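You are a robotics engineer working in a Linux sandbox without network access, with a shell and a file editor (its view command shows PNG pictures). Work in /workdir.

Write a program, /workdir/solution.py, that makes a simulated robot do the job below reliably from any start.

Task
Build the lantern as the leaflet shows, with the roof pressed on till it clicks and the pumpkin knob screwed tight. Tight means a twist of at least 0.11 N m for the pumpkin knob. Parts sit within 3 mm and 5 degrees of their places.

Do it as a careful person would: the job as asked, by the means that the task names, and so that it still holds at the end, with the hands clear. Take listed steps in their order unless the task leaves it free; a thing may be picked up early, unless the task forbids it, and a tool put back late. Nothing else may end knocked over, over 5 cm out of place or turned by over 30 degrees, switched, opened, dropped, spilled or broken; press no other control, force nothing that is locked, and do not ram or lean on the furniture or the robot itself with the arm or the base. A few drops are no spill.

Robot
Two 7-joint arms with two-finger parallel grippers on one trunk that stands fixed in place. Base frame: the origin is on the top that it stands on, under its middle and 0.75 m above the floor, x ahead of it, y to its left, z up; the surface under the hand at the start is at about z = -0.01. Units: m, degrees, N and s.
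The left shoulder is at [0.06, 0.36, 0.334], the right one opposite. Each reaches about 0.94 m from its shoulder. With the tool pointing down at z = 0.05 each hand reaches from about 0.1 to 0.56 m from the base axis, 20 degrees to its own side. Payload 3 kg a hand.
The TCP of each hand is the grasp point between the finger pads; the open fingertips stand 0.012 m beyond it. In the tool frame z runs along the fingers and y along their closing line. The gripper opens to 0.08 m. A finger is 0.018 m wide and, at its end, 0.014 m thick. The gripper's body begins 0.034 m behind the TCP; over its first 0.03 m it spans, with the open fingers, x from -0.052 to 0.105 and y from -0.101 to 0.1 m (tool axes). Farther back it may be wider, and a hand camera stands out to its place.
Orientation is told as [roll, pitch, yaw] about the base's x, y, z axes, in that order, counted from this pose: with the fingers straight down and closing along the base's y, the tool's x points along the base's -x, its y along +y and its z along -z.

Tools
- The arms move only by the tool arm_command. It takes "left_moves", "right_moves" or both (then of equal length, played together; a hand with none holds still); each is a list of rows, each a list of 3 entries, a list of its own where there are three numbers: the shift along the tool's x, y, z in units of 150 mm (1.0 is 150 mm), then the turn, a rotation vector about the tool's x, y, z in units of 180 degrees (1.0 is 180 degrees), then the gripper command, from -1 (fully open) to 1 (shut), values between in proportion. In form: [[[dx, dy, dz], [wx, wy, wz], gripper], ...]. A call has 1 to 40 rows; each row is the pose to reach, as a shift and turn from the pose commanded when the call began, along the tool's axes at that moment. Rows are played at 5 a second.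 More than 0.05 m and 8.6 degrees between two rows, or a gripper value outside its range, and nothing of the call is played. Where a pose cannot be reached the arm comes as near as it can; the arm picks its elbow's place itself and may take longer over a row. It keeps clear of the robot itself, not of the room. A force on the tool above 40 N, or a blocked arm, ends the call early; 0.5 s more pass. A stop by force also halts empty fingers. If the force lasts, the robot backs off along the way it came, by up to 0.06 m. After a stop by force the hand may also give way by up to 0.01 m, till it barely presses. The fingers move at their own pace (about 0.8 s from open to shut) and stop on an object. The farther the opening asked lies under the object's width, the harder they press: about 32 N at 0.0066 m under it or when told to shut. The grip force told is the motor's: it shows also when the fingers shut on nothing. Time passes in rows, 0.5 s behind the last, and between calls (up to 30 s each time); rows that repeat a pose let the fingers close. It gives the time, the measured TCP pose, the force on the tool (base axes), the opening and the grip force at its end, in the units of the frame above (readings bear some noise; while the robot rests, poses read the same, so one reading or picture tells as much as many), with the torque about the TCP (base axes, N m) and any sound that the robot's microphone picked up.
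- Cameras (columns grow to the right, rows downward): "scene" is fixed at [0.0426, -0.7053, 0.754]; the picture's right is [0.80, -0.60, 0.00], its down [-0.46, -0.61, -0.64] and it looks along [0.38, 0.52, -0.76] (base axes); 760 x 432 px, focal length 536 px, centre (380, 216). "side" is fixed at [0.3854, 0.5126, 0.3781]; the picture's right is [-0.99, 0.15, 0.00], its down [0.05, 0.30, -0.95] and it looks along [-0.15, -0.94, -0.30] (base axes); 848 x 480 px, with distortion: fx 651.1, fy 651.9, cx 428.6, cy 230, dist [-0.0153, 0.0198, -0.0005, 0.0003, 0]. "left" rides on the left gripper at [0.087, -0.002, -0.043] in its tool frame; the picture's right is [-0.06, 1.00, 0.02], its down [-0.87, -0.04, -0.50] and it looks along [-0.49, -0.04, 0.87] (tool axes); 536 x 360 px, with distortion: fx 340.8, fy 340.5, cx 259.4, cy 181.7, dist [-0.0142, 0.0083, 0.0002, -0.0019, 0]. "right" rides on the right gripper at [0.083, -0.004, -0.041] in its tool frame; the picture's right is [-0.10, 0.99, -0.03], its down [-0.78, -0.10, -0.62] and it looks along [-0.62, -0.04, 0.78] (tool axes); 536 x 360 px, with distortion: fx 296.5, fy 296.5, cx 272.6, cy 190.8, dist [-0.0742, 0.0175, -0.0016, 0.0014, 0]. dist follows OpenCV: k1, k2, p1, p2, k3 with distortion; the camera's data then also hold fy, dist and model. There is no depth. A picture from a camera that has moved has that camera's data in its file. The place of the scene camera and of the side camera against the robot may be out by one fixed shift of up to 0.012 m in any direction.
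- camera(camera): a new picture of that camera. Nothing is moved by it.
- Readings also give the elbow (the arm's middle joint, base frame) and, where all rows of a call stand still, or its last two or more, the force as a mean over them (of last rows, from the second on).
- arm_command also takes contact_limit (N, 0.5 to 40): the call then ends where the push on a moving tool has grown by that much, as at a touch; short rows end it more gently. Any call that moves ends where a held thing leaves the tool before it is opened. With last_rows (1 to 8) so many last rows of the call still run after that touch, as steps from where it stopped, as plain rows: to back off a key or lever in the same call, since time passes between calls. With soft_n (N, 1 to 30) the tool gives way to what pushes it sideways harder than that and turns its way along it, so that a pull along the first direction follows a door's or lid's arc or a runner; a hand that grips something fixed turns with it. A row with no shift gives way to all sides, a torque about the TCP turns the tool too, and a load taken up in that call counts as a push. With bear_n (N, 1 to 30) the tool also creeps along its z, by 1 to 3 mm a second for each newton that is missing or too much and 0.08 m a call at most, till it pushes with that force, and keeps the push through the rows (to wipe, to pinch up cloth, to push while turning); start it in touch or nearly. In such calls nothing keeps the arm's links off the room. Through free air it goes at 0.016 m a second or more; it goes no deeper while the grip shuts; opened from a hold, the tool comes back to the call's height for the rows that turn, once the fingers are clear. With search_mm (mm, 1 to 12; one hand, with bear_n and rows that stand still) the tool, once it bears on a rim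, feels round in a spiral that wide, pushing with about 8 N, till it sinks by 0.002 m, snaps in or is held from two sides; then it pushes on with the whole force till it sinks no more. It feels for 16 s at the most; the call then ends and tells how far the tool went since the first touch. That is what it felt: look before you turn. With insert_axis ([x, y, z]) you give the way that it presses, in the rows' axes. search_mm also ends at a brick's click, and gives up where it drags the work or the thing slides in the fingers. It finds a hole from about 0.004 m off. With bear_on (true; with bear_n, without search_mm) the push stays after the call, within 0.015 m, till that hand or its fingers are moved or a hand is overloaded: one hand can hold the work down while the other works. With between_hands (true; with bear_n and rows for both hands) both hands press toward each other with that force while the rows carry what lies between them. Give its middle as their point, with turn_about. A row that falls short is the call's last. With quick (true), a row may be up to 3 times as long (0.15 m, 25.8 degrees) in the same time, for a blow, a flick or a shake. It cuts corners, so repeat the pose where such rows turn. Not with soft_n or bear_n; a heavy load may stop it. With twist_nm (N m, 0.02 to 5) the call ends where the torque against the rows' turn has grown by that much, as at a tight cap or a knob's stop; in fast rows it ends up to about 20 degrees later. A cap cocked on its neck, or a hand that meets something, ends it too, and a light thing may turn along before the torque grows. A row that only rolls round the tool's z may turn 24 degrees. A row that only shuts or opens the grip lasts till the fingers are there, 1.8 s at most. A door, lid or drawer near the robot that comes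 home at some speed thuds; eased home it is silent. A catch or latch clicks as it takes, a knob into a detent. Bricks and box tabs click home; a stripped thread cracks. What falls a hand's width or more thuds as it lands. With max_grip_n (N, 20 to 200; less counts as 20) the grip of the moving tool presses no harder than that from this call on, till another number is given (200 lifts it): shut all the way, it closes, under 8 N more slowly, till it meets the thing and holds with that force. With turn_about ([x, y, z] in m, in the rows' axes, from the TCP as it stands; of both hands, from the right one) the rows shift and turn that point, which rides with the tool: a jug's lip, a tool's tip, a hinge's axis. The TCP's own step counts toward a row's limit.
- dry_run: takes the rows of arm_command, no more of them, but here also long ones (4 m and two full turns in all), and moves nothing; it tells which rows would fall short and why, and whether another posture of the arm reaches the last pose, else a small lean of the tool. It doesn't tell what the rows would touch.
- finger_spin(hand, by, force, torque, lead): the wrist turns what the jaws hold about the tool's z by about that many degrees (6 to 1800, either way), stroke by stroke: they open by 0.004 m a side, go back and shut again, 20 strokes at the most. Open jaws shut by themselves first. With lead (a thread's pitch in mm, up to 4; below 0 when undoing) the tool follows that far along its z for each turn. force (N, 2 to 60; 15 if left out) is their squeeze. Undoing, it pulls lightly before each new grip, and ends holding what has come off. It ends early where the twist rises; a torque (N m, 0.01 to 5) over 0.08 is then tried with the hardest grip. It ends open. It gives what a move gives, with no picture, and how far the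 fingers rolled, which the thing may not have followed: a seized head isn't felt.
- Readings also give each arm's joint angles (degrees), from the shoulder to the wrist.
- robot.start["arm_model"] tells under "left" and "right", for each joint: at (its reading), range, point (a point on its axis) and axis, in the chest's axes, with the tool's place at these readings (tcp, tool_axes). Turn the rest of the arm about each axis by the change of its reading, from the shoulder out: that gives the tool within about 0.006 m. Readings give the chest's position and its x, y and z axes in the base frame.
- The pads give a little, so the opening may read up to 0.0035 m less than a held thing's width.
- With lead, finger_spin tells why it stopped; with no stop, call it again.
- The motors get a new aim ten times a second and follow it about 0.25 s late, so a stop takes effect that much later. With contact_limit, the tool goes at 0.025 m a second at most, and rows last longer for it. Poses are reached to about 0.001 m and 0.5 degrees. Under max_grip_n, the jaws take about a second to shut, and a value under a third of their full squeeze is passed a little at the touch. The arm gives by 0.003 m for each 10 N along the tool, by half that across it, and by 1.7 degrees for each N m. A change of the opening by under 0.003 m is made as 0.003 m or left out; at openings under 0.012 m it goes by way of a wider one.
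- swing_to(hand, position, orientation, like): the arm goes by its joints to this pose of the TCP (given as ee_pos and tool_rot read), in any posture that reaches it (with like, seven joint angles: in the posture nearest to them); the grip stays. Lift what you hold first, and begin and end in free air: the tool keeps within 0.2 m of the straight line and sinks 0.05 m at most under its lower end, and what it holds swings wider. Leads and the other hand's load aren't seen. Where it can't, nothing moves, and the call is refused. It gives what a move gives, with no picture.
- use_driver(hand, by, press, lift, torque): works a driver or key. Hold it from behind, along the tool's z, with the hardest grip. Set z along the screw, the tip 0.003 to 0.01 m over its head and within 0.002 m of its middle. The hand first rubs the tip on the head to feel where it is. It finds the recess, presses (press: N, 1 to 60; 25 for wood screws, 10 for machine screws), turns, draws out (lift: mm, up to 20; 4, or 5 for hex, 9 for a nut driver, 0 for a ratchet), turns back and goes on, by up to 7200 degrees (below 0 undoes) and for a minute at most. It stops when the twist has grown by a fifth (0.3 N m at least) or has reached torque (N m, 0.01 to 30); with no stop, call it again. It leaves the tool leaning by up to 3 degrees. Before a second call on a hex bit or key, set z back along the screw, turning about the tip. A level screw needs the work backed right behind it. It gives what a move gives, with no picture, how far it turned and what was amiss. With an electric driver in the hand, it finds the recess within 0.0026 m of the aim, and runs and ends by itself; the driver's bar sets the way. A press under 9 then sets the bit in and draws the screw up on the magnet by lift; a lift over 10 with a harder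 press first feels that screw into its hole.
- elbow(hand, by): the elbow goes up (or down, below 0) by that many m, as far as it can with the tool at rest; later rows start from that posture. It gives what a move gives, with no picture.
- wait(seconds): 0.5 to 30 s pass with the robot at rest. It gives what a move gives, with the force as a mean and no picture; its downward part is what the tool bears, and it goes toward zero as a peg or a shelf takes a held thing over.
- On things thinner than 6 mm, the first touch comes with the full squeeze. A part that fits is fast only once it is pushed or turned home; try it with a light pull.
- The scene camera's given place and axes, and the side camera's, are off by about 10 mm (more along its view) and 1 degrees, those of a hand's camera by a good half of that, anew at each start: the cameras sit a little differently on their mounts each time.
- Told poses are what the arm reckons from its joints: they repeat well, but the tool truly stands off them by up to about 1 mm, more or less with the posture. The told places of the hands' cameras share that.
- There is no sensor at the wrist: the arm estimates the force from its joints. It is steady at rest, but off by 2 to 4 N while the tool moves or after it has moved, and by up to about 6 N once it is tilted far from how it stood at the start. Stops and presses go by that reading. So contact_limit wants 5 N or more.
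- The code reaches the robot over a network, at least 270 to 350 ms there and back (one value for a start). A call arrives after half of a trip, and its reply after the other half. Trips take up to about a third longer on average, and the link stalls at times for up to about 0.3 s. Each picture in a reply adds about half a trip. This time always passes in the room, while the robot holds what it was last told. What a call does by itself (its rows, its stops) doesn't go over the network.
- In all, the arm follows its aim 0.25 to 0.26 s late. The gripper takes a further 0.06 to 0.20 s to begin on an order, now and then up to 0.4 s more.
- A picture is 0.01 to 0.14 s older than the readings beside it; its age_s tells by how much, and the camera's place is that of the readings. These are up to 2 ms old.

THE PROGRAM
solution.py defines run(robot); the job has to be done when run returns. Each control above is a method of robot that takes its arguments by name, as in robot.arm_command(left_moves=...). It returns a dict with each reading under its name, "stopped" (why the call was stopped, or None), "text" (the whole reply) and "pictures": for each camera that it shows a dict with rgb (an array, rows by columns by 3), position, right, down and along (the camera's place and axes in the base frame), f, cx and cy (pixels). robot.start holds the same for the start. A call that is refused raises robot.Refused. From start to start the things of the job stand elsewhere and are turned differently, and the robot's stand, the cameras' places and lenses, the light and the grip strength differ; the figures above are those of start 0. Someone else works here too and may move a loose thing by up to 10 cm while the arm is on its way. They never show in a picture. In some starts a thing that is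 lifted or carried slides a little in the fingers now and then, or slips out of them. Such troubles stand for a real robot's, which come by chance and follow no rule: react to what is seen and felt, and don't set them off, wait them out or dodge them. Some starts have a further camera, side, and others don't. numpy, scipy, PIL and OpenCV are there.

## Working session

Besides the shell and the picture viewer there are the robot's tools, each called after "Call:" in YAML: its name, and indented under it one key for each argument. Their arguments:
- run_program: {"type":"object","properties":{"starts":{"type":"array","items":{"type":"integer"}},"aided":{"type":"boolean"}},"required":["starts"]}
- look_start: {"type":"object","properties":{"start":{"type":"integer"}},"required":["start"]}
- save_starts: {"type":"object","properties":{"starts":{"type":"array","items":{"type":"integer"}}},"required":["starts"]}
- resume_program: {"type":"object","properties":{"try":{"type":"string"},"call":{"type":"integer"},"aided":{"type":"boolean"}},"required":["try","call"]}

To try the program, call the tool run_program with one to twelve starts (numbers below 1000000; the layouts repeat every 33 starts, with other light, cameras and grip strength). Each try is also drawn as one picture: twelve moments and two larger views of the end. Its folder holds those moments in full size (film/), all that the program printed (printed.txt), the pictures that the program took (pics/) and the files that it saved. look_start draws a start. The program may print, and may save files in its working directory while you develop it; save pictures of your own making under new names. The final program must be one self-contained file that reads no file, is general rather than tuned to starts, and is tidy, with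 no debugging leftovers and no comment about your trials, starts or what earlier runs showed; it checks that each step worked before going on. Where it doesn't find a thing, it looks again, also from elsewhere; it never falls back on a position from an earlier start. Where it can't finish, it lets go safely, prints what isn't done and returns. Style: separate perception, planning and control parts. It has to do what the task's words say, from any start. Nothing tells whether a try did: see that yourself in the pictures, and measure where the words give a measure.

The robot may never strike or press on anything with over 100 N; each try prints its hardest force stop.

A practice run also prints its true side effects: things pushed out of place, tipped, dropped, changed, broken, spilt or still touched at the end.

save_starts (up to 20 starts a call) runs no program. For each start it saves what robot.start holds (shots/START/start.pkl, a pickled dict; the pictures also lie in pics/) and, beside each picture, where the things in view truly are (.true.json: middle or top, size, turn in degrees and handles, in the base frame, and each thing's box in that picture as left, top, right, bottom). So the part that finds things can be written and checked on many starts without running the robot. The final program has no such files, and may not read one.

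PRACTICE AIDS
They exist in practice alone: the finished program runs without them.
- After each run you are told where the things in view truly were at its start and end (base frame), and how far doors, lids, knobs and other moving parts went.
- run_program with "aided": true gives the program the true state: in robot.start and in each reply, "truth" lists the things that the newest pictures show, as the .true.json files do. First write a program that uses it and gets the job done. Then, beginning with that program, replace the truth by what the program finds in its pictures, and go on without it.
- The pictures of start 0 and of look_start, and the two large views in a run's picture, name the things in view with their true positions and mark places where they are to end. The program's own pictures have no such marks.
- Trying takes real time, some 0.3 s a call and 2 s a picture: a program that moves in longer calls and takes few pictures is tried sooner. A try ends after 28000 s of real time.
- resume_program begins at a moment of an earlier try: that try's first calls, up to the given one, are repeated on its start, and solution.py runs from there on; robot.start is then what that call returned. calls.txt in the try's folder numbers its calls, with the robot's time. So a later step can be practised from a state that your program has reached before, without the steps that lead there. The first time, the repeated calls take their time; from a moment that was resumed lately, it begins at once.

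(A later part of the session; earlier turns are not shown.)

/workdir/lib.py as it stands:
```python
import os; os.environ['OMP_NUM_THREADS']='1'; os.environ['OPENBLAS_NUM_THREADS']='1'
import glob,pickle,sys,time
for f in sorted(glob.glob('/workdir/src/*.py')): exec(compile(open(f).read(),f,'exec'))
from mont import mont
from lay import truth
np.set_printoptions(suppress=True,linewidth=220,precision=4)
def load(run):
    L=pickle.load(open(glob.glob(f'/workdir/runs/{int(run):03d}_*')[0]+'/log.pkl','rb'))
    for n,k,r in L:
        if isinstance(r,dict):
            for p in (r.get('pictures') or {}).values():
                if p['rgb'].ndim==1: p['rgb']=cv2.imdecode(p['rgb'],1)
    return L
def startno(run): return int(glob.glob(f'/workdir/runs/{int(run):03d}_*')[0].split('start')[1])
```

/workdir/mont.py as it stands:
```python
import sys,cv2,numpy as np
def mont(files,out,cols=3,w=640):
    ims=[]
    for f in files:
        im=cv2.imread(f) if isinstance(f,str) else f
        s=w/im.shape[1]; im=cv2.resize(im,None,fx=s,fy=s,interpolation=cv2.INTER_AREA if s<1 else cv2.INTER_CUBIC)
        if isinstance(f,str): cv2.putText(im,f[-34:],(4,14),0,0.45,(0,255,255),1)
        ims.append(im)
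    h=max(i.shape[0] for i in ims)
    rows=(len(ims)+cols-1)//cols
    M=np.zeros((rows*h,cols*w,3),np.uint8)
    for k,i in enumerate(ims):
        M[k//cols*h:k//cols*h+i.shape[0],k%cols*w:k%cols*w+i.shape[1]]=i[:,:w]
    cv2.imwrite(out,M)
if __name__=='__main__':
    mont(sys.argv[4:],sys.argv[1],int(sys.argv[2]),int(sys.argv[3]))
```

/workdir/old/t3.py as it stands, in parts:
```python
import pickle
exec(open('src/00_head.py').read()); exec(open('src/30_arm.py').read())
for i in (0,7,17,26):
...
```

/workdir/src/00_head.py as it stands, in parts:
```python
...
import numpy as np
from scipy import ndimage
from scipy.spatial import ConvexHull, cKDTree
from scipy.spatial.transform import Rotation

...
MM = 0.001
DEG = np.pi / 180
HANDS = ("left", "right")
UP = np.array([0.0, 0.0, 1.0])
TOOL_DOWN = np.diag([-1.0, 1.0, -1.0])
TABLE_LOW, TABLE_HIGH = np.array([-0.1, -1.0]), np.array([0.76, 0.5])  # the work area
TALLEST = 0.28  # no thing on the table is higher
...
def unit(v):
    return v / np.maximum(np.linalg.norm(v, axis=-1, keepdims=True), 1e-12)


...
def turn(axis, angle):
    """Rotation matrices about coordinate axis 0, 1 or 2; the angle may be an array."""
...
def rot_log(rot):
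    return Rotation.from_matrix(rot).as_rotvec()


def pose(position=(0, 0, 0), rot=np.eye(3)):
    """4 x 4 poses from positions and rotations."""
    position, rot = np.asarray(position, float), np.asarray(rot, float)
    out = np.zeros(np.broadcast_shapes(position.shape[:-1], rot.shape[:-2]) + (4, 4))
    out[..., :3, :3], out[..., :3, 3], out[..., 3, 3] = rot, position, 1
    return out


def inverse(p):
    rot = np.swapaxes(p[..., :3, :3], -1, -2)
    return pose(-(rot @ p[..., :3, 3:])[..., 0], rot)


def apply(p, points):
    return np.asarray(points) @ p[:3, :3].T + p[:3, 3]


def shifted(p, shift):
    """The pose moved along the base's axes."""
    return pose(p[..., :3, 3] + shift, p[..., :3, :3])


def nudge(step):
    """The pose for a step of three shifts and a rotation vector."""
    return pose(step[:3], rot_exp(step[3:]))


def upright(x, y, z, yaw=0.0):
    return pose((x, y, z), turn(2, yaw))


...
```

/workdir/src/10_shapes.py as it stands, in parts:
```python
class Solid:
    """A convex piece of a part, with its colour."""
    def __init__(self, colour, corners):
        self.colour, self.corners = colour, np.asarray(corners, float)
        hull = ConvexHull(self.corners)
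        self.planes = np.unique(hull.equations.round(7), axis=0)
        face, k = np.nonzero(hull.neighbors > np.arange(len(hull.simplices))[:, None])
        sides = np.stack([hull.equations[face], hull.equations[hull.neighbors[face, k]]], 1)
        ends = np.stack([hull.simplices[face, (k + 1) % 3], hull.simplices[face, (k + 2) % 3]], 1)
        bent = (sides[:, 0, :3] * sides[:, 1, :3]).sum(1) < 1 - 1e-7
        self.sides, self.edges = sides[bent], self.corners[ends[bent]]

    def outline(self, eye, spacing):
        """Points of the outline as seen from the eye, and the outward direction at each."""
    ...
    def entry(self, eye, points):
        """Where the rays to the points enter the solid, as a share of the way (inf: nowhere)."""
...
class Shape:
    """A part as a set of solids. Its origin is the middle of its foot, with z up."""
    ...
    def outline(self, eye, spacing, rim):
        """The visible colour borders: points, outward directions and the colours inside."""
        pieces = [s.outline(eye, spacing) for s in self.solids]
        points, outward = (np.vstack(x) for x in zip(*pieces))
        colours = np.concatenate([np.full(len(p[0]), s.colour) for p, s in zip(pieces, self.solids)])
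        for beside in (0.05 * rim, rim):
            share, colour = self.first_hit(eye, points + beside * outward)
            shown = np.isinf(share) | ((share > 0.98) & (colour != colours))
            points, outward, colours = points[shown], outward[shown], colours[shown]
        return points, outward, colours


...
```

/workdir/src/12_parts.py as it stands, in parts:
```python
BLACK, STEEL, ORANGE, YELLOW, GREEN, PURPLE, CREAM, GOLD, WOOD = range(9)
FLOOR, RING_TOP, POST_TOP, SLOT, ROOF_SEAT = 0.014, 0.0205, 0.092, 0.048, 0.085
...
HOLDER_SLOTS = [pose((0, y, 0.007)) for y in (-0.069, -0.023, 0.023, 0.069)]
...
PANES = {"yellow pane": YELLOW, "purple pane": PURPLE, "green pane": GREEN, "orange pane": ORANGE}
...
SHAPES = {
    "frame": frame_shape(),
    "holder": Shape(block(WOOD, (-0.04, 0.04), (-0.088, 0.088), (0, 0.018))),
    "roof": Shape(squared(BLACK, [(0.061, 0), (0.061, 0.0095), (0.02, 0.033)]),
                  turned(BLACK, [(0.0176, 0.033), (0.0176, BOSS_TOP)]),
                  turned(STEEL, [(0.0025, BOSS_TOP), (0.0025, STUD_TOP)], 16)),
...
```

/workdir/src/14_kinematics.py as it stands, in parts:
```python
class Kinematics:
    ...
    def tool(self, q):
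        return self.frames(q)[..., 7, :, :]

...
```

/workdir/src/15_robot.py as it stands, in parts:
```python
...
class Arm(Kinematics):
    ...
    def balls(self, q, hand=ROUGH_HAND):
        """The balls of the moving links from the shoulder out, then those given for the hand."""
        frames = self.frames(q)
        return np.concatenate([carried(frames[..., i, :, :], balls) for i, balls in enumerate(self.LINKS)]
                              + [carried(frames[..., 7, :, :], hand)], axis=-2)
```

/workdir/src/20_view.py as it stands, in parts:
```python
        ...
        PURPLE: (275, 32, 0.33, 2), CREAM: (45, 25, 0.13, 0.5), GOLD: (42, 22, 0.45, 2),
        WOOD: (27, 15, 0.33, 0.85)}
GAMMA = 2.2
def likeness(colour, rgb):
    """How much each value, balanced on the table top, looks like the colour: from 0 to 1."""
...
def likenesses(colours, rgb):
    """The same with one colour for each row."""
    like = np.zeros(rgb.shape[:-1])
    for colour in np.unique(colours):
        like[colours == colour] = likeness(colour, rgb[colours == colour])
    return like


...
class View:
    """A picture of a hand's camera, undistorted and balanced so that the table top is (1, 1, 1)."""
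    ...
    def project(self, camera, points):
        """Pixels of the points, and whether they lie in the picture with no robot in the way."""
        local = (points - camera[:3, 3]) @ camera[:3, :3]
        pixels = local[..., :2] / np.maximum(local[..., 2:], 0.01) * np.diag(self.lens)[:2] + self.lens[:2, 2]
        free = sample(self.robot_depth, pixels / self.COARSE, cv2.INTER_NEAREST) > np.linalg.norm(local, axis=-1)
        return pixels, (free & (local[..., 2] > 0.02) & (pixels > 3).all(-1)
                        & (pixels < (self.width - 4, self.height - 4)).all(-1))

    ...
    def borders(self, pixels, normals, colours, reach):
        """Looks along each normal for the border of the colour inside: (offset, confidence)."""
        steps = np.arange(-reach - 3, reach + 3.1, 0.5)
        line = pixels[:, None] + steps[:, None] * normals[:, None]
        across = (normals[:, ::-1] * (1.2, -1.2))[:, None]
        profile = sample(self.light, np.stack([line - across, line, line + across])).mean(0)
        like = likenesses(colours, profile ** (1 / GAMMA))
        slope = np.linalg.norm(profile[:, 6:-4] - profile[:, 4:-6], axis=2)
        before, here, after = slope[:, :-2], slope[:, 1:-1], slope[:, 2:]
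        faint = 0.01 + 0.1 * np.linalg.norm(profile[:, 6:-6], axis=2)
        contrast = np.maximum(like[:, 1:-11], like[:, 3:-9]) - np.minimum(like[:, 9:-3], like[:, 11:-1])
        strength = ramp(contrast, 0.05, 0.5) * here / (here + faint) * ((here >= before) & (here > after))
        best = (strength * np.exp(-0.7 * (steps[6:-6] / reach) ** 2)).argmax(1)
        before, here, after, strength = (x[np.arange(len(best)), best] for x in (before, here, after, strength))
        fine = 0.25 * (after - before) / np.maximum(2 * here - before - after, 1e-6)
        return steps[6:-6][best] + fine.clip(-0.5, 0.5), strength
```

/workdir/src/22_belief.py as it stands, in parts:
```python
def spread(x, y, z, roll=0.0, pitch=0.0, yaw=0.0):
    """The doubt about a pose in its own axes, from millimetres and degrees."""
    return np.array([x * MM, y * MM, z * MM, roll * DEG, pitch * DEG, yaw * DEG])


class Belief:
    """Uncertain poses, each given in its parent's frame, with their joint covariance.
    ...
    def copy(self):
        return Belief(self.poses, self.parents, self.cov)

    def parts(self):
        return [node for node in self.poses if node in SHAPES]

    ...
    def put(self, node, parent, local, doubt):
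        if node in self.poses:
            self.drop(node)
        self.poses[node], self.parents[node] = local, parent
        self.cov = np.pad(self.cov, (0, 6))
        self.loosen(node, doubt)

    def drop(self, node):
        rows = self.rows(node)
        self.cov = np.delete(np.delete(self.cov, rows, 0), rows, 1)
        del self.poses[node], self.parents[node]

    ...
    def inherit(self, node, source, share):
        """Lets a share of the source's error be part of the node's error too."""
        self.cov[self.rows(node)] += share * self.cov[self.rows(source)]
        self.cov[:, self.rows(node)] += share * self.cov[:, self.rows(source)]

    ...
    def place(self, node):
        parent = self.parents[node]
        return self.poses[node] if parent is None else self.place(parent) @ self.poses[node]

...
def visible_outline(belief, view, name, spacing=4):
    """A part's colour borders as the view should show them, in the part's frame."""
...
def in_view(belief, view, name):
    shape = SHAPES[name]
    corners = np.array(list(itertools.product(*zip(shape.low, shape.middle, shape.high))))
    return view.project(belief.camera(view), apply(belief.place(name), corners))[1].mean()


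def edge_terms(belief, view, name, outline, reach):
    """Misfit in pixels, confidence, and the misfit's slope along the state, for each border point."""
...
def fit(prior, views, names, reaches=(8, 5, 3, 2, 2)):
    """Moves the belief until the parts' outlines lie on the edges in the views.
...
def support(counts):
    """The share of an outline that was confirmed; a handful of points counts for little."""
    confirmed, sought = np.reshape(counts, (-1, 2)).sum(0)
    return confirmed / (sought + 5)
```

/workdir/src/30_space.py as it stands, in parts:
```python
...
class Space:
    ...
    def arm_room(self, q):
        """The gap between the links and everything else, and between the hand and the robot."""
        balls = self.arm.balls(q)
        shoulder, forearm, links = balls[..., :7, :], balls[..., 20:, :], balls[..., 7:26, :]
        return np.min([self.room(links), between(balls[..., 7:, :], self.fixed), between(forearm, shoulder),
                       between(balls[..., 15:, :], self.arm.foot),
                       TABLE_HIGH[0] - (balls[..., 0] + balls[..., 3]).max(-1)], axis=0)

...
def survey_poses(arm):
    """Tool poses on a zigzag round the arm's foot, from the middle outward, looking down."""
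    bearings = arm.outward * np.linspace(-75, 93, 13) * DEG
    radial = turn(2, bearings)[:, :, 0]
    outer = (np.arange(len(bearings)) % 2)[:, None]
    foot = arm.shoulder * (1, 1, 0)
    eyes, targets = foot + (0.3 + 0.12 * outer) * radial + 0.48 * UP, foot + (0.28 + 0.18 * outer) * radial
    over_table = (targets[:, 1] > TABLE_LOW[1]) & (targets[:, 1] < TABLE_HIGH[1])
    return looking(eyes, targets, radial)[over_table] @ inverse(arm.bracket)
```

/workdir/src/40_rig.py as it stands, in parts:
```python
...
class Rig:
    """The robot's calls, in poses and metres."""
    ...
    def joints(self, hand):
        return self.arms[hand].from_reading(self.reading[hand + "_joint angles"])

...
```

View /workdir/v/a.jpg

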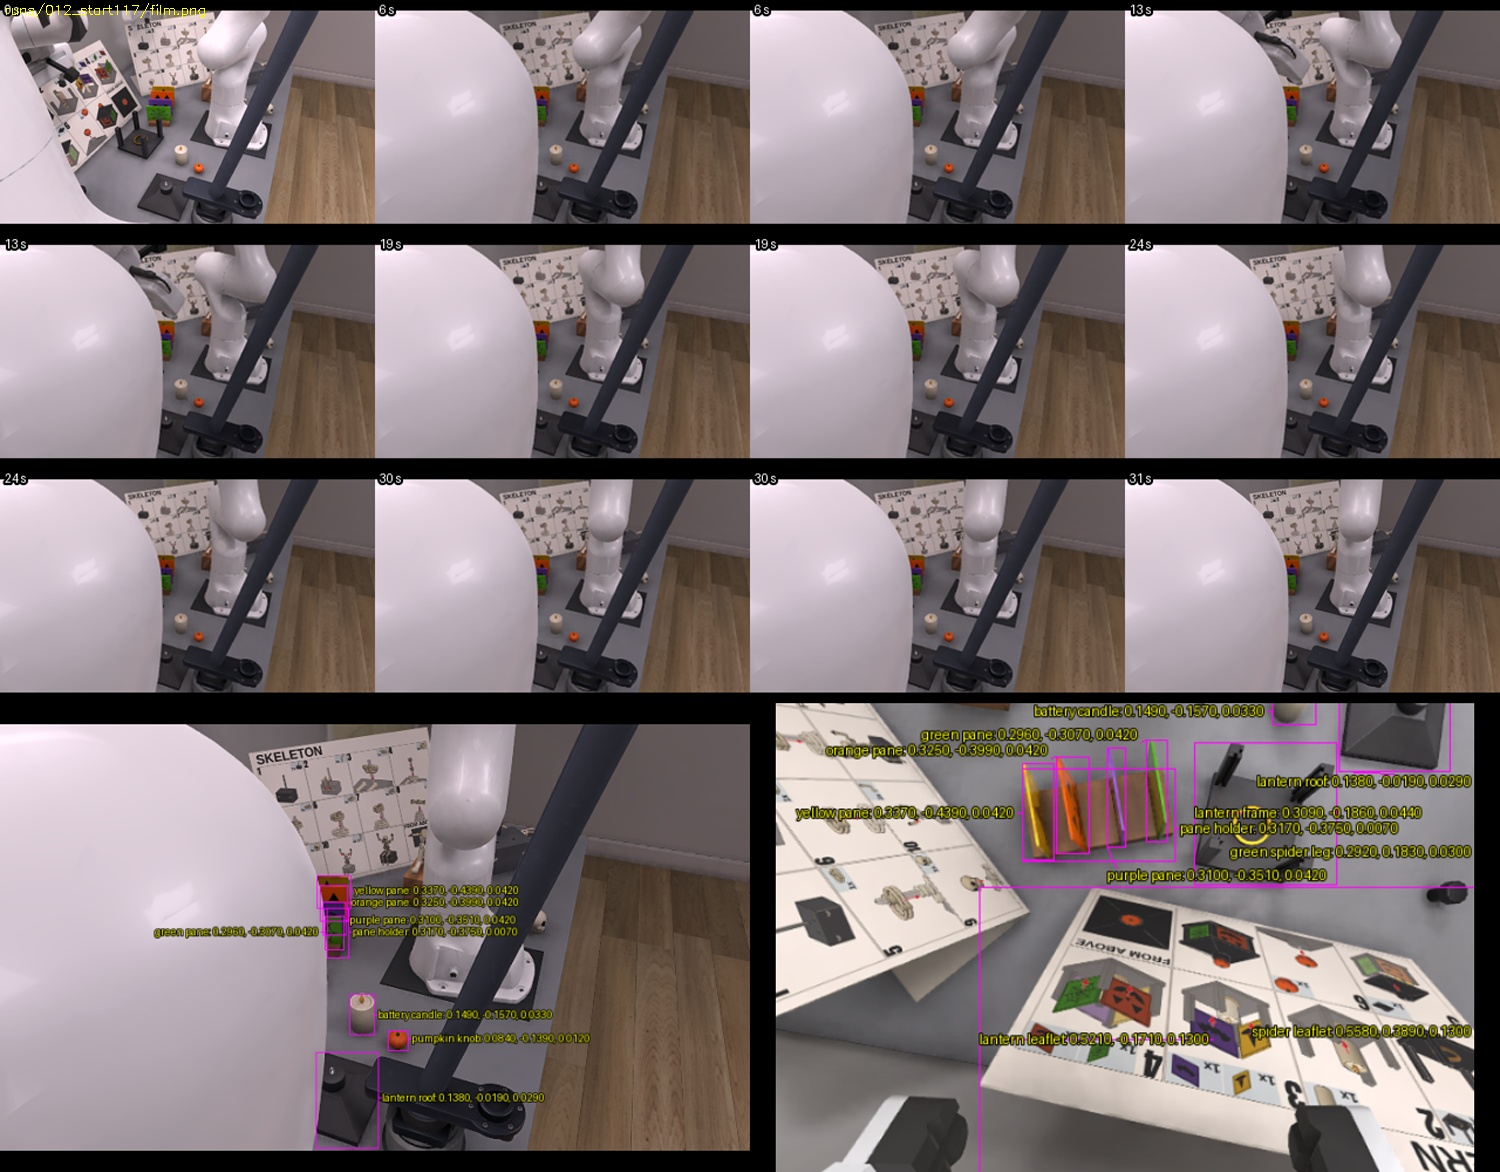

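```bash
cd /workdir && python3 - <<'E'
s=open('src/00_head.py').read()
s=s.replace("TABLE_LOW, TABLE_HIGH = np.array([-0.1, -1.0]), np.array([0.76, 0.5])  # the work area",
"TABLE = np.array([(-0.1, -1.0), (0.7, 0.5)])  # the corners of the area that is searched\nFENCE = np.array([(-0.4, -1.0), (0.62, 0.9)])  # the arms stay in here, clear of the walls")
s=s.replace("from scipy import ndimage\n","from scipy import ndimage\nfrom scipy.optimize import linear_sum_assignment\n")
open('src/00_head.py','w').write(s)
s=open('src/30_space.py').read()
s=s.replace('''TABLE_HIGH[0] - (balls[..., 0] + balls[..., 3]).max(-1)], axis=0)''','''(np.minimum(balls[..., :2] - FENCE[0], FENCE[1] - balls[..., :2])
                        - balls[..., 3:]).min((-1, -2))], axis=0)''')
s=s.replace('TABLE_LOW[1]','TABLE[0, 1]').replace('TABLE_HIGH[1]','TABLE[1, 1]')
s=s.replace('(0.3 + 0.12 * outer) * radial + 0.48 * UP, foot + (0.28 + 0.18 * outer) * radial','(0.26 + 0.07 * outer) * radial + 0.48 * UP, foot + (0.29 + 0.24 * outer) * radial')
open('src/30_space.py','w').write(s)
s=open('src/14_kinematics.py').read().replace('TABLE','CHAIN'); open('src/14_kinematics.py','w').write(s)
s=open('src/12_parts.py').read()
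s=s.replace('GOLD, WOOD = range(9)','GOLD, WOOD, VIVID = range(10)')
s=s.rstrip('\n')+'''
FULL_HOLDER = Shape(Solid(VIVID, SHAPES["holder"].solids[0].corners),
                    *(Solid(VIVID, apply(slot, SHAPES["green pane"].solids[0].corners)) for slot in HOLDER_SLOTS))


'''
open('src/12_parts.py','w').write(s)
s=open('src/20_view.py').read()
s=s.replace('WOOD: (27, 15, 0.33, 0.85)}','WOOD: (27, 15, 0.33, 0.85), VIVID: (0, 360, 0.33, 2)}')
open('src/20_view.py','w').write(s)
E
cat > src/24_search.py <<'E'
# What gives a part away from afar: colours, the height at which they show, and their patch's size.
CUES = {"frame": ((GOLD, 0.02, 0.016), (BLACK, 0.014, 0.035)), "roof": ((BLACK, 0.015, 0.035),),
        "candle": ((CREAM, 0.035, 0.014),), "knob": ((ORANGE, 0.013, 0.011),),
        "holder": tuple((colour, 0.055, 0.06) for colour in PANES.values())}
SYMMETRY = {"frame": 4, "roof": 4, "candle": 24, "knob": 24, "holder": 2, **dict.fromkeys(PANES, 2)}
ON_TABLE = spread(6, 6, 0.3, yaw=6)
IN_HOLDER = spread(1.5, 0.7, 0.7, 5, 0.3, 0.7)
CONFIRMED = 0.5


def table_grid(corners, cell, z):
    xs, ys = (np.arange(low, high, cell) for low, high in np.transpose(corners))
    return np.stack(np.meshgrid(xs, ys, [z], indexing="ij"), -1)[:, :, 0]


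def colour_at(belief, views, colour, points):
    """How much the points show the colour, as a mean over the views that see them."""
    total, count = np.zeros((2,) + points.shape[:-1])
    for view in views:
        pixels, shown = view.project(belief.camera(view), points)
        if shown.any():
            total[shown] += likeness(colour, view.colours(pixels[shown]))
            count += shown
    return total / np.maximum(count, min(2, len(views)))


def likely_spots(belief, views, name, count, cell=0.005):
    """The places on the table that have the most of the part's colours in a patch of its size."""
    grid = table_grid(TABLE, cell, belief.place("table")[2, 3])
    cue = 1.0
    for colour, height, size in CUES[name]:
        like = colour_at(belief, views, colour, grid + height * UP)
        patch, around = (ndimage.gaussian_filter(like, k * size / cell) for k in (1, 1.8))
        cue = cue * (patch - around).clip(0)
    peaks = (cue == ndimage.maximum_filter(cue, 9)) & (cue > 0.1 * cue.max())
    return grid[peaks][np.argsort(-cue[peaks])[:count]]


def nearest_views(belief, views, spot, count):
    """The views that show the place best."""
    ring = spot + turn(2, np.arange(8) * np.pi / 4) @ (0.04, 0, 0.03)
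    merit = np.array([view.project(belief.camera(view), ring)[1].mean() ** 2
                      / np.linalg.norm(belief.camera(view)[:3, 3] - spot) for view in views])
    return [views[k] for k in np.argsort(-merit)[:count] if merit[k] > 0]


def best_overlay(belief, views, shape, guesses):
    """The guessed pose, and shift of it, whose outline best divides the shape's colours from others."""
    span = 0.35 * shape.radius + 0.005
    shifts = table_grid([(-span, -span), (span, span)], span / 6.5, 0.0)
    scores = np.zeros((len(guesses), len(shifts)))
    for (k, guess), view in itertools.product(enumerate(guesses), views):
        camera = belief.camera(view)
        rim = span / 8
        points, outward, colours = shape.outline(apply(inverse(guess), camera[:3, 3]), shape.radius / 8, rim)
        sides = apply(guess, [points - rim * outward, points + rim * outward])
        pixels, shown = view.project(camera, np.swapaxes(sides, 0, 1)[:, :, None] + shifts)
        like = likenesses(colours, view.colours(pixels))
        scores[k] += ((like[:, 0] - like[:, 1]) * shown.all(1)).mean(0)
    k, shift = np.unravel_index(scores.argmax(), scores.shape)
    return shifted(guesses[k], shifts[shift])


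def fill_holder(belief, views, panes):
    """Puts each pane into the holder's slot that shows its colour."""
    upper_half = np.array(list(itertools.product(np.linspace(-0.04, 0.04, 7), (-0.003, 0.003), (0.06, 0.072))))
    spots = np.array([apply(belief.place("holder") @ slot, upper_half) for slot in HOLDER_SLOTS])
    match = np.array([colour_at(belief, views, PANES[pane], spots).mean(1) for pane in panes])
    for pane, slot in zip(panes, linear_sum_assignment(-match)[1]):
        belief.put(pane, "holder", HOLDER_SLOTS[slot], IN_HOLDER)


def find(prior, views, name):
    """Searches the table for a part. Returns the belief with it, or None."""
    found = []
    for spot in likely_spots(prior, views, name, 5):
        taken = [prior.place(part)[:3, 3] for part in prior.parts() if prior.parents[part] == "table"]
        near = nearest_views(prior, views, spot, 5)
        if not near or any(np.linalg.norm(spot - place) < 0.04 for place in taken):
            continue
        yaws = np.arange(0, 2 * np.pi / SYMMETRY[name], 15 * DEG)
        guess = best_overlay(prior, near[:3], FULL_HOLDER if name == "holder" else SHAPES[name],
                             pose(spot, turn(2, yaws)))
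        belief, group = prior.copy(), [name]
        belief.put(name, "table", inverse(belief.place("table")) @ guess, ON_TABLE)
        if name == "holder":
            group += list(PANES)
            fill_holder(belief, near, group[1:])
        belief, tally = fit(belief, near, group, (10, 7, 4, 2, 2))
        found.append((np.mean([support(counts) for counts in tally.values()]), belief))
        DEBUG(name, spot, guess, belief, tally)
    share, belief = max(found, key=lambda entry: entry[0], default=(0, None))
    return belief if share > CONFIRMED else None


E
cat > src/28_scene.py <<'E'
class Scene:
    """What is known about the table: where the parts are and what else stands there."""

    STANCE = spread(0.5, 0.5, 0.5, 0.08, 0.08, 0.08)

    def __init__(self):
        self.belief, self.stances, self.serial = Belief(), {}, itertools.count()
        self.clutter = np.zeros((0, 3))
        self.belief.put("table", None, pose((0, 0, -0.005)), spread(0, 0, 8))
        for hand in HANDS:
            self.belief.put(hand, None, pose(), spread(4, 4, 5, 0.5, 0.5, 0.5))

    def level(self):
        return self.belief.place("table")[2, 3]

    def stand(self, hand, q, told):
        """Notes a hand's posture. The error of its told pose changes as far as the posture does."""
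        belief, node = self.belief, next(self.serial)
        if hand in self.stances:
            old, old_q, old_told = self.stances[hand]
            share = np.exp(-np.linalg.norm(q - old_q) / (200 * DEG) - 0.005)
            error = inverse(old_told) @ belief.poses[old]
            kept = nudge(share * np.append(error[:3, 3], rot_log(error[:3, :3])))
            belief.put(node, None, told @ kept, self.STANCE * np.sqrt(1 - share ** 2))
            belief.inherit(node, old, share)
            belief.parents = {child: node if parent == old else parent for child, parent in belief.parents.items()}
        else:
            belief.put(node, None, told, self.STANCE)
        self.stances[hand] = node, q, told
        return node

    def forget_old_stances(self):
        current = [stance[0] for stance in self.stances.values()]
        for node in [node for node in self.belief.poses if isinstance(node, int) and node not in current]:
            self.belief.drop(node)


E
cat >> lib.py <<'E'
def load(run):
    d=run if '/' in str(run) else sorted(glob.glob(f'/workdir/runs/*{run}'))[-1]
    L=pickle.load(open(d+'/log.pkl','rb'))
    for n,k,r in L:
        if isinstance(r,dict):
            for p in (r.get('pictures') or {}).values():
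                if p['rgb'].ndim==1: p['rgb']=cv2.imdecode(p['rgb'],1)
    return L
TN={'frame':'lantern frame','roof':'lantern roof','candle':'battery candle','knob':'pumpkin knob','holder':'pane holder',**{k:k for k in PANES}}
class Fake:
    def __init__(s,st): s.start=st
def views_of(L,limit=99):
    rig=Rig(Fake(L[0][2])); sc=Scene(); V=[]; T={}
    for n,k,r in L[1:]:
        if not isinstance(r,dict): continue
        if 'left_ee_pos' in r: rig.reading=r
        if n=='camera':
            for t in r.get('truth') or []: T.setdefault(t['name'],t)
            h=k['camera']; V.append(View(r['pictures'][h],h,sc.stand(h,rig.joints(h),rig.tool(h)),rig.tool(h),rig.balls()))
            if len(V)>=limit: break
    return rig,sc,V,T
def draw(b,v,names=None,s=2):
    im=cv2.resize((v.light**(1/2.2)*150).clip(0,255).astype(np.uint8)[...,::-1],None,fx=s,fy=s,interpolation=cv2.INTER_CUBIC)
    for n in names or b.parts():
        if not in_view(b,v,n): continue
        o=visible_outline(b,v,n)
        if not len(o[0]): continue
        r,w,_=edge_terms(b,v,n,o,2)
        for a,x,c in zip(v.project(b.camera(v),apply(b.place(n),o[0]))[0],r,w): cv2.circle(im,tuple((a*s+(s-1)/2).round().astype(int)),1,(0,255,0) if abs(x)<1.2 and c>.15 else (0,0,255),-1)
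    return im
DEBUG=lambda *a: None
E
cat > t1.py <<'E'
import lib; from lib import *
for run in sys.argv[1:]:
    rig,sc,V,T=views_of(load(run),21); t0=time.time(); out=[]
    for n in ('frame','holder','roof','candle','knob'):
        log=[]; lib.DEBUG=lambda name,spot,guess,b,tally: log.append('%.2f%s'%(np.mean([support(c) for c in tally.values()]),'*' if np.linalg.norm(b.place(name)[:2,3]-T[TN[name]]['centre'][:2])<.01 else ''))
        if TN[n] not in T: continue
        b=find(sc.belief,V,n); out.append(n+' '+' '.join(log))
        if b: sc.belief=b
    print(run,len(V),'%.1fs'%(time.time()-t0),' | '.join(out))
    b=sc.belief; print('   ',{n[:3]:((apply(b.place(n),SHAPES[n].middle)-T[TN[n]]['centre'])/MM).round(1).tolist() for n in b.parts()})
    pickle.dump((sc.belief.poses,sc.belief.parents,sc.belief.cov),open(f'v/b{run}.pkl','wb'))
E
python3 t1.py start0 100 103 105 109 111 116 125 128
```

```text
Traceback (most recent call last):
  File "/workdir/t1.py", line 7, in <module>
    b=find(sc.belief,V,n); out.append(n+' '+' '.join(log))
  File "/workdir/src/24_search.py", line 82, in find
    guess = best_overlay(prior, near[:3], FULL_HOLDER if name == "holder" else SHAPES[name],
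  File "/workdir/src/24_search.py", line 57, in best_overlay
    pixels, shown = view.project(camera, np.swapaxes(sides, 0, 1)[:, :, None] + shifts)
                                         ~~~~~~~~~~~~~~~~~~~~~~~~~~~~~~~~~~~~~^~~~~~~~
ValueError: operands could not be broadcast together with shapes (57,2,1,3) (13,13,3) 
```

```bash
cd /workdir && sed -i 's/span \/ 6.5, 0.0)$/span \/ 6.5, 0.0).reshape(-1, 3)/' src/24_search.py && python3 t1.py start0 100 103 105 109 111 116 125 128
```

```text
start0 21 2.9s frame 0.92* 0.13 0.11 0.12 0.09 | holder 0.80* 0.03 | roof 0.98* 0.08 0.24 0.20 | candle 0.13 0.29 0.18 0.24 0.22 | knob 0.65* 0.31 0.18 0.17 0.44
    {'fra': [1.1, 0.0, 2.4], 'hol': [0.5, 0.3, 2.3], 'yel': [0.7, -0.5, 2.8], 'pur': [0.3, -0.2, 2.6], 'gre': [1.3, -0.2, 2.8], 'ora': [0.8, 0.3, 2.9], 'roo': [1.0, 0.3, 2.5], 'kno': [0.7, -0.5, 2.0]}
100 20 2.6s frame 0.96* 0.17 0.12 0.04 0.09 | holder 0.81* | roof 0.98* 0.14 0.21 0.31 | candle 0.24 0.78* 0.12 0.04 0.17 | knob 0.35* 0.00 0.16 0.21 0.11
    {'fra': [1.4, -0.9, -2.4], 'hol': [0.7, -0.2, -2.9], 'yel': [0.8, -0.1, -2.7], 'pur': [0.8, -0.9, -2.6], 'gre': [0.6, -0.2, -2.6], 'ora': [0.3, 0.2, -2.5], 'roo': [0.3, -1.6, -2.4], 'can': [0.7, -1.4, -3.0]}
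103 20 2.6s frame 0.97* 0.09 0.08 0.06 0.06 | holder 0.80* | roof 0.98* 0.11 0.34 0.83 | candle 0.23 0.89* 0.20 0.26 0.14 | knob 0.36* 0.23 0.17 0.20 0.24
    {'fra': [1.3, -0.4, -1.1], 'hol': [0.0, 0.5, -1.3], 'yel': [1.0, 0.6, -0.7], 'pur': [1.2, 0.3, -1.9], 'gre': [0.6, 0.6, -0.6], 'ora': [0.6, 0.5, -0.7], 'roo': [1.3, -0.6, -0.9], 'can': [0.9, 0.2, -1.5]}
105 20 2.6s frame 0.92* 0.15 0.03 0.09 0.06 | holder 0.72* | roof 0.98* 0.13 0.16 0.17 | candle 0.92* 0.06 0.16 0.18 0.05 | knob 0.54* 0.34 0.18 0.19 0.18
    {'fra': [-1.1, 1.0, 1.0], 'hol': [-0.8, 1.1, 1.0], 'yel': [-0.8, 1.3, 2.3], 'pur': [-0.6, 1.3, 2.1], 'gre': [-0.2, 0.5, 2.2], 'ora': [1.1, 1.1, 2.4], 'roo': [-0.4, 1.1, 1.2], 'can': [-0.7, 0.6, 1.6], 'kno': [-0.2, 0.4, 1.6]}
109 20 2.8s frame 0.08 0.91* 0.09 0.08 0.08 | holder 0.73* 0.04 | roof 0.98* 0.10 0.17 0.69 | candle 0.79* 0.33 0.18 0.13 0.22 | knob 0.37* 0.31 0.19 0.18 0.16
    {'fra': [1.0, 0.5, -0.7], 'hol': [0.8, -0.0, -0.9], 'yel': [0.7, 0.7, -0.8], 'pur': [0.3, 1.3, -0.6], 'gre': [0.7, 1.2, -0.4], 'ora': [0.8, 0.1, -0.8], 'roo': [0.1, 0.8, -0.6], 'can': [0.2, 0.4, -1.2]}
111 20 2.8s frame 0.96* 0.12 0.11 0.11 0.07 | holder 0.82* | roof 0.98* 0.11 0.08 0.11 0.80 | candle 0.88* 0.21 0.12 0.28 0.10 | knob 0.53* 0.18 0.25 0.17 0.00
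    {'fra': [0.5, -0.0, 1.4], 'hol': [-0.4, -0.5, 1.2], 'yel': [0.1, -0.6, 2.8], 'pur': [-0.3, -0.3, 2.7], 'gre': [0.1, -0.0, 1.4], 'ora': [-0.1, -0.7, 2.2], 'roo': [-0.1, -0.5, 1.5], 'can': [-0.2, 0.3, 1.9], 'kno': [-0.3, 0.1, 1.9]}
116 20 2.9s frame 0.98* 0.16 0.08 0.08 0.08 | holder 0.78* 0.08 | roof 0.97* 0.07 0.20 0.12 | candle 0.33 0.30 0.86* 0.07 0.13 | knob 0.44* 0.23 0.17 0.13 0.20
    {'fra': [-0.7, -0.6, -2.2], 'hol': [0.1, -1.5, -2.4], 'yel': [-0.0, -0.9, -1.4], 'pur': [-0.3, -1.6, -2.9], 'gre': [-0.0, -1.4, -1.7], 'ora': [-0.4, -0.7, -3.4], 'roo': [-1.2, -1.0, -2.0], 'can': [-1.5, -0.6, -1.6]}
125 14 2.3s frame 0.97* 0.10 0.07 0.06 0.11 | holder 0.77* | roof 0.94* 0.24 0.16 0.15 | candle 0.28 0.79* 0.20 0.27 0.32 | knob 0.35* 0.22 0.23 0.41
    {'fra': [-0.3, -1.0, -2.6], 'hol': [-0.2, 0.1, -2.5], 'yel': [-0.2, 0.3, -2.1], 'pur': [1.1, -1.5, -2.6], 'gre': [-0.3, 0.2, -2.1], 'ora': [0.3, 0.3, -1.9], 'roo': [-0.7, -0.6, -2.4], 'can': [0.1, -0.5, -1.9]}
128 20 2.8s frame 0.94* 0.12 0.06 0.09 0.06 | holder 0.76* 0.04 | roof 0.98* 0.13 0.69 0.06 | candle 0.85* 0.40 0.28 0.10 0.30 | knob 0.39* 0.32 0.18 0.15 0.21
    {'fra': [0.7, 0.8, -2.7], 'hol': [0.2, 1.1, -2.8], 'yel': [1.3, 1.2, -2.3], 'pur': [0.8, 1.6, -1.7], 'gre': [0.6, 1.0, -3.2], 'ora': [0.4, 0.9, -3.0], 'roo': [1.4, 0.3, -2.3], 'can': [0.9, 0.6, -3.1]}
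```

```bash
cd /workdir && cat > t2.py <<'E'
import lib; from lib import *
ims=[]
for run in sys.argv[1:]:
    rig,sc,V,T=views_of(load(run),21); b=Belief(*pickle.load(open(f'v/b{run}.pkl','rb')))
    for n in ('candle','knob'):
        b.put(n,'table',upright(*T[TN[n]]['centre'][:2],0),ON_TABLE); near=nearest_views(b,V,b.place(n)[:3,3],4)
        b,tal=fit(b,near,[n],(4,2,2)); print(run,n,tal[n].tolist())
        for v in (near+near+near+near)[:4]:
            u=v.project(b.camera(v),apply(b.place(n),SHAPES[n].middle))[0]*6
            s=320 if n=='candle' else 200
            ims.append(cv2.getRectSubPix(draw(b,v,[n],6),(s,s),tuple(u)))
mont(ims,'v/a.jpg',8,220)
E
python3 t2.py start0 100 103 125
```

```text
start0 candle [[18.0, 28.0], [25.0, 28.0], [12.0, 16.0]]
start0 knob [[14.0, 18.0], [13.0, 18.0], [13.0, 17.0], [7.0, 17.0]]
100 candle [[21.0, 29.0], [26.0, 31.0], [26.0, 31.0], [26.0, 31.0]]
100 knob [[10.0, 20.0], [8.0, 20.0], [6.0, 19.0], [8.0, 19.0]]
103 candle [[26.0, 30.0], [25.0, 29.0], [29.0, 31.0], [32.0, 33.0]]
103 knob [[8.0, 18.0], [7.0, 18.0], [8.0, 18.0], [6.0, 17.0]]
125 candle [[21.0, 27.0], [24.0, 28.0], [21.0, 28.0], [26.0, 29.0]]
125 knob [[6.0, 19.0], [6.0, 19.0], [7.0, 18.0], [6.0, 18.0]]
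```

View /workdir/v/a.jpg

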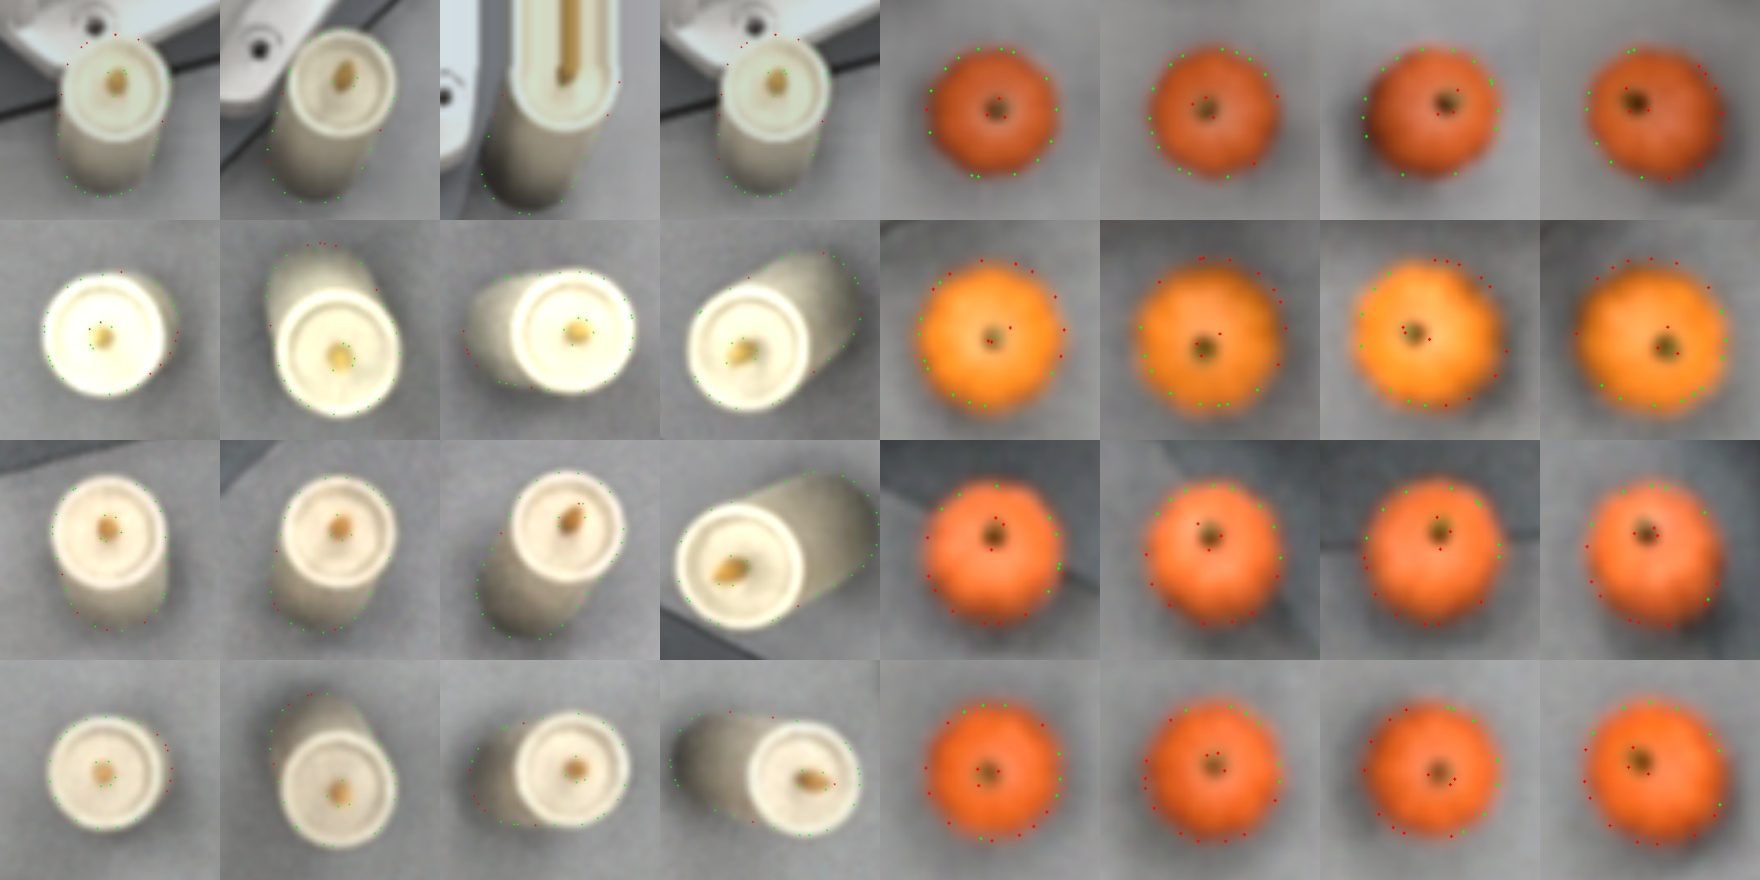

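```bash
cd /workdir && python3 - <<'E'
s=open('src/20_view.py').read()
s=s.replace('''        slope = np.linalg.norm(profile[:, 6:-4]''','''        profile[colours == ORANGE] *= (0.3, 1, 1.5)  # on orange, red changes as much with the shading
        slope = np.linalg.norm(profile[:, 6:-4]''')
open('src/20_view.py','w').write(s)
s=open('src/10_shapes.py').read()
s=s.replace('''        pieces = [s.outline(eye, spacing) for s in self.solids]
''','''        solids = [s for s in self.solids if s is self.solids[0] or s.breadth > 3.5 * rim]
        pieces = [s.outline(eye, spacing) for s in solids]
''').replace("zip(pieces, self.solids)","zip(pieces, solids)")
s=s.replace('''        hull = ConvexHull(self.corners)
''','''        self.breadth = np.median(np.ptp(self.corners, axis=0))
        hull = ConvexHull(self.corners)
''')
open('src/10_shapes.py','w').write(s)
E
cat > t3.py <<'E'
import lib; from lib import *
for run in sys.argv[1:]:
    rig,sc,V,T=views_of(load(run),21); b=Belief(*pickle.load(open(f'v/b{run}.pkl','rb')))
    c=np.array(T['battery candle']['centre']); c[2]=b.place('table')[2,3]; o=[]
    for v in nearest_views(b,V,c,4):
        e=b.camera(v)[:3,3]; d=unit((e-c)*(1,1,0))
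        for P in (c+[0,0,.055]+turn(2,np.arange(8)*.8)@[.012,0,0], (c+.019*d+[0,0,.028])[None]):
            u,ok=v.project(b.camera(v),P); o.append(cv2.cvtColor(np.median(v.colours(u),0)[None,None],cv2.COLOR_RGB2HSV)[0,0]*[1,100,100])
    S=likely_spots(b,V,'candle',30); print(run,np.array(o).round().astype(int).tolist(),np.flatnonzero(np.linalg.norm(S-c,axis=1)<.02))
E
python3 t3.py start0 100 103 105 109 111 116 125 128
```

```text
start0 [[69, 11, 140], [42, 13, 84], [45, 16, 132], [40, 17, 79], [65, 11, 142], [40, 17, 78]] [13]
100 [[57, 13, 179], [44, 14, 107], [49, 17, 163], [53, 14, 108], [46, 16, 183], [46, 13, 110], [47, 17, 171], [49, 15, 89]] [1]
103 [[37, 18, 170], [40, 17, 101], [40, 19, 164], [40, 21, 89], [38, 19, 165], [38, 20, 82], [43, 19, 165], [41, 19, 93]] [1]
105 [[49, 15, 128], [38, 22, 61], [47, 15, 122], [36, 18, 64], [49, 14, 134], [44, 18, 53], [50, 16, 120], [47, 17, 61]] [0]
109 [[57, 17, 169], [42, 21, 77], [69, 13, 158], [47, 19, 86], [57, 15, 171], [45, 22, 89], [58, 16, 165], [47, 22, 89]] [1]
111 [[43, 21, 129], [47, 16, 90], [43, 20, 124], [47, 16, 65], [42, 21, 118], [45, 17, 77], [44, 19, 127], [46, 18, 55]] [0]
116 [[51, 18, 145], [48, 15, 79], [59, 13, 141], [49, 15, 90], [67, 7, 134], [50, 17, 73], [47, 18, 147], [46, 19, 68]] [2]
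125 [[39, 16, 156], [43, 13, 110], [40, 17, 144], [39, 17, 88], [39, 17, 160], [39, 18, 77], [43, 16, 159], [39, 18, 83]] [1]
128 [[37, 22, 166], [39, 20, 101], [36, 22, 184], [34, 21, 68], [37, 23, 187], [38, 23, 98], [36, 19, 187], [37, 20, 72]] [0]
```

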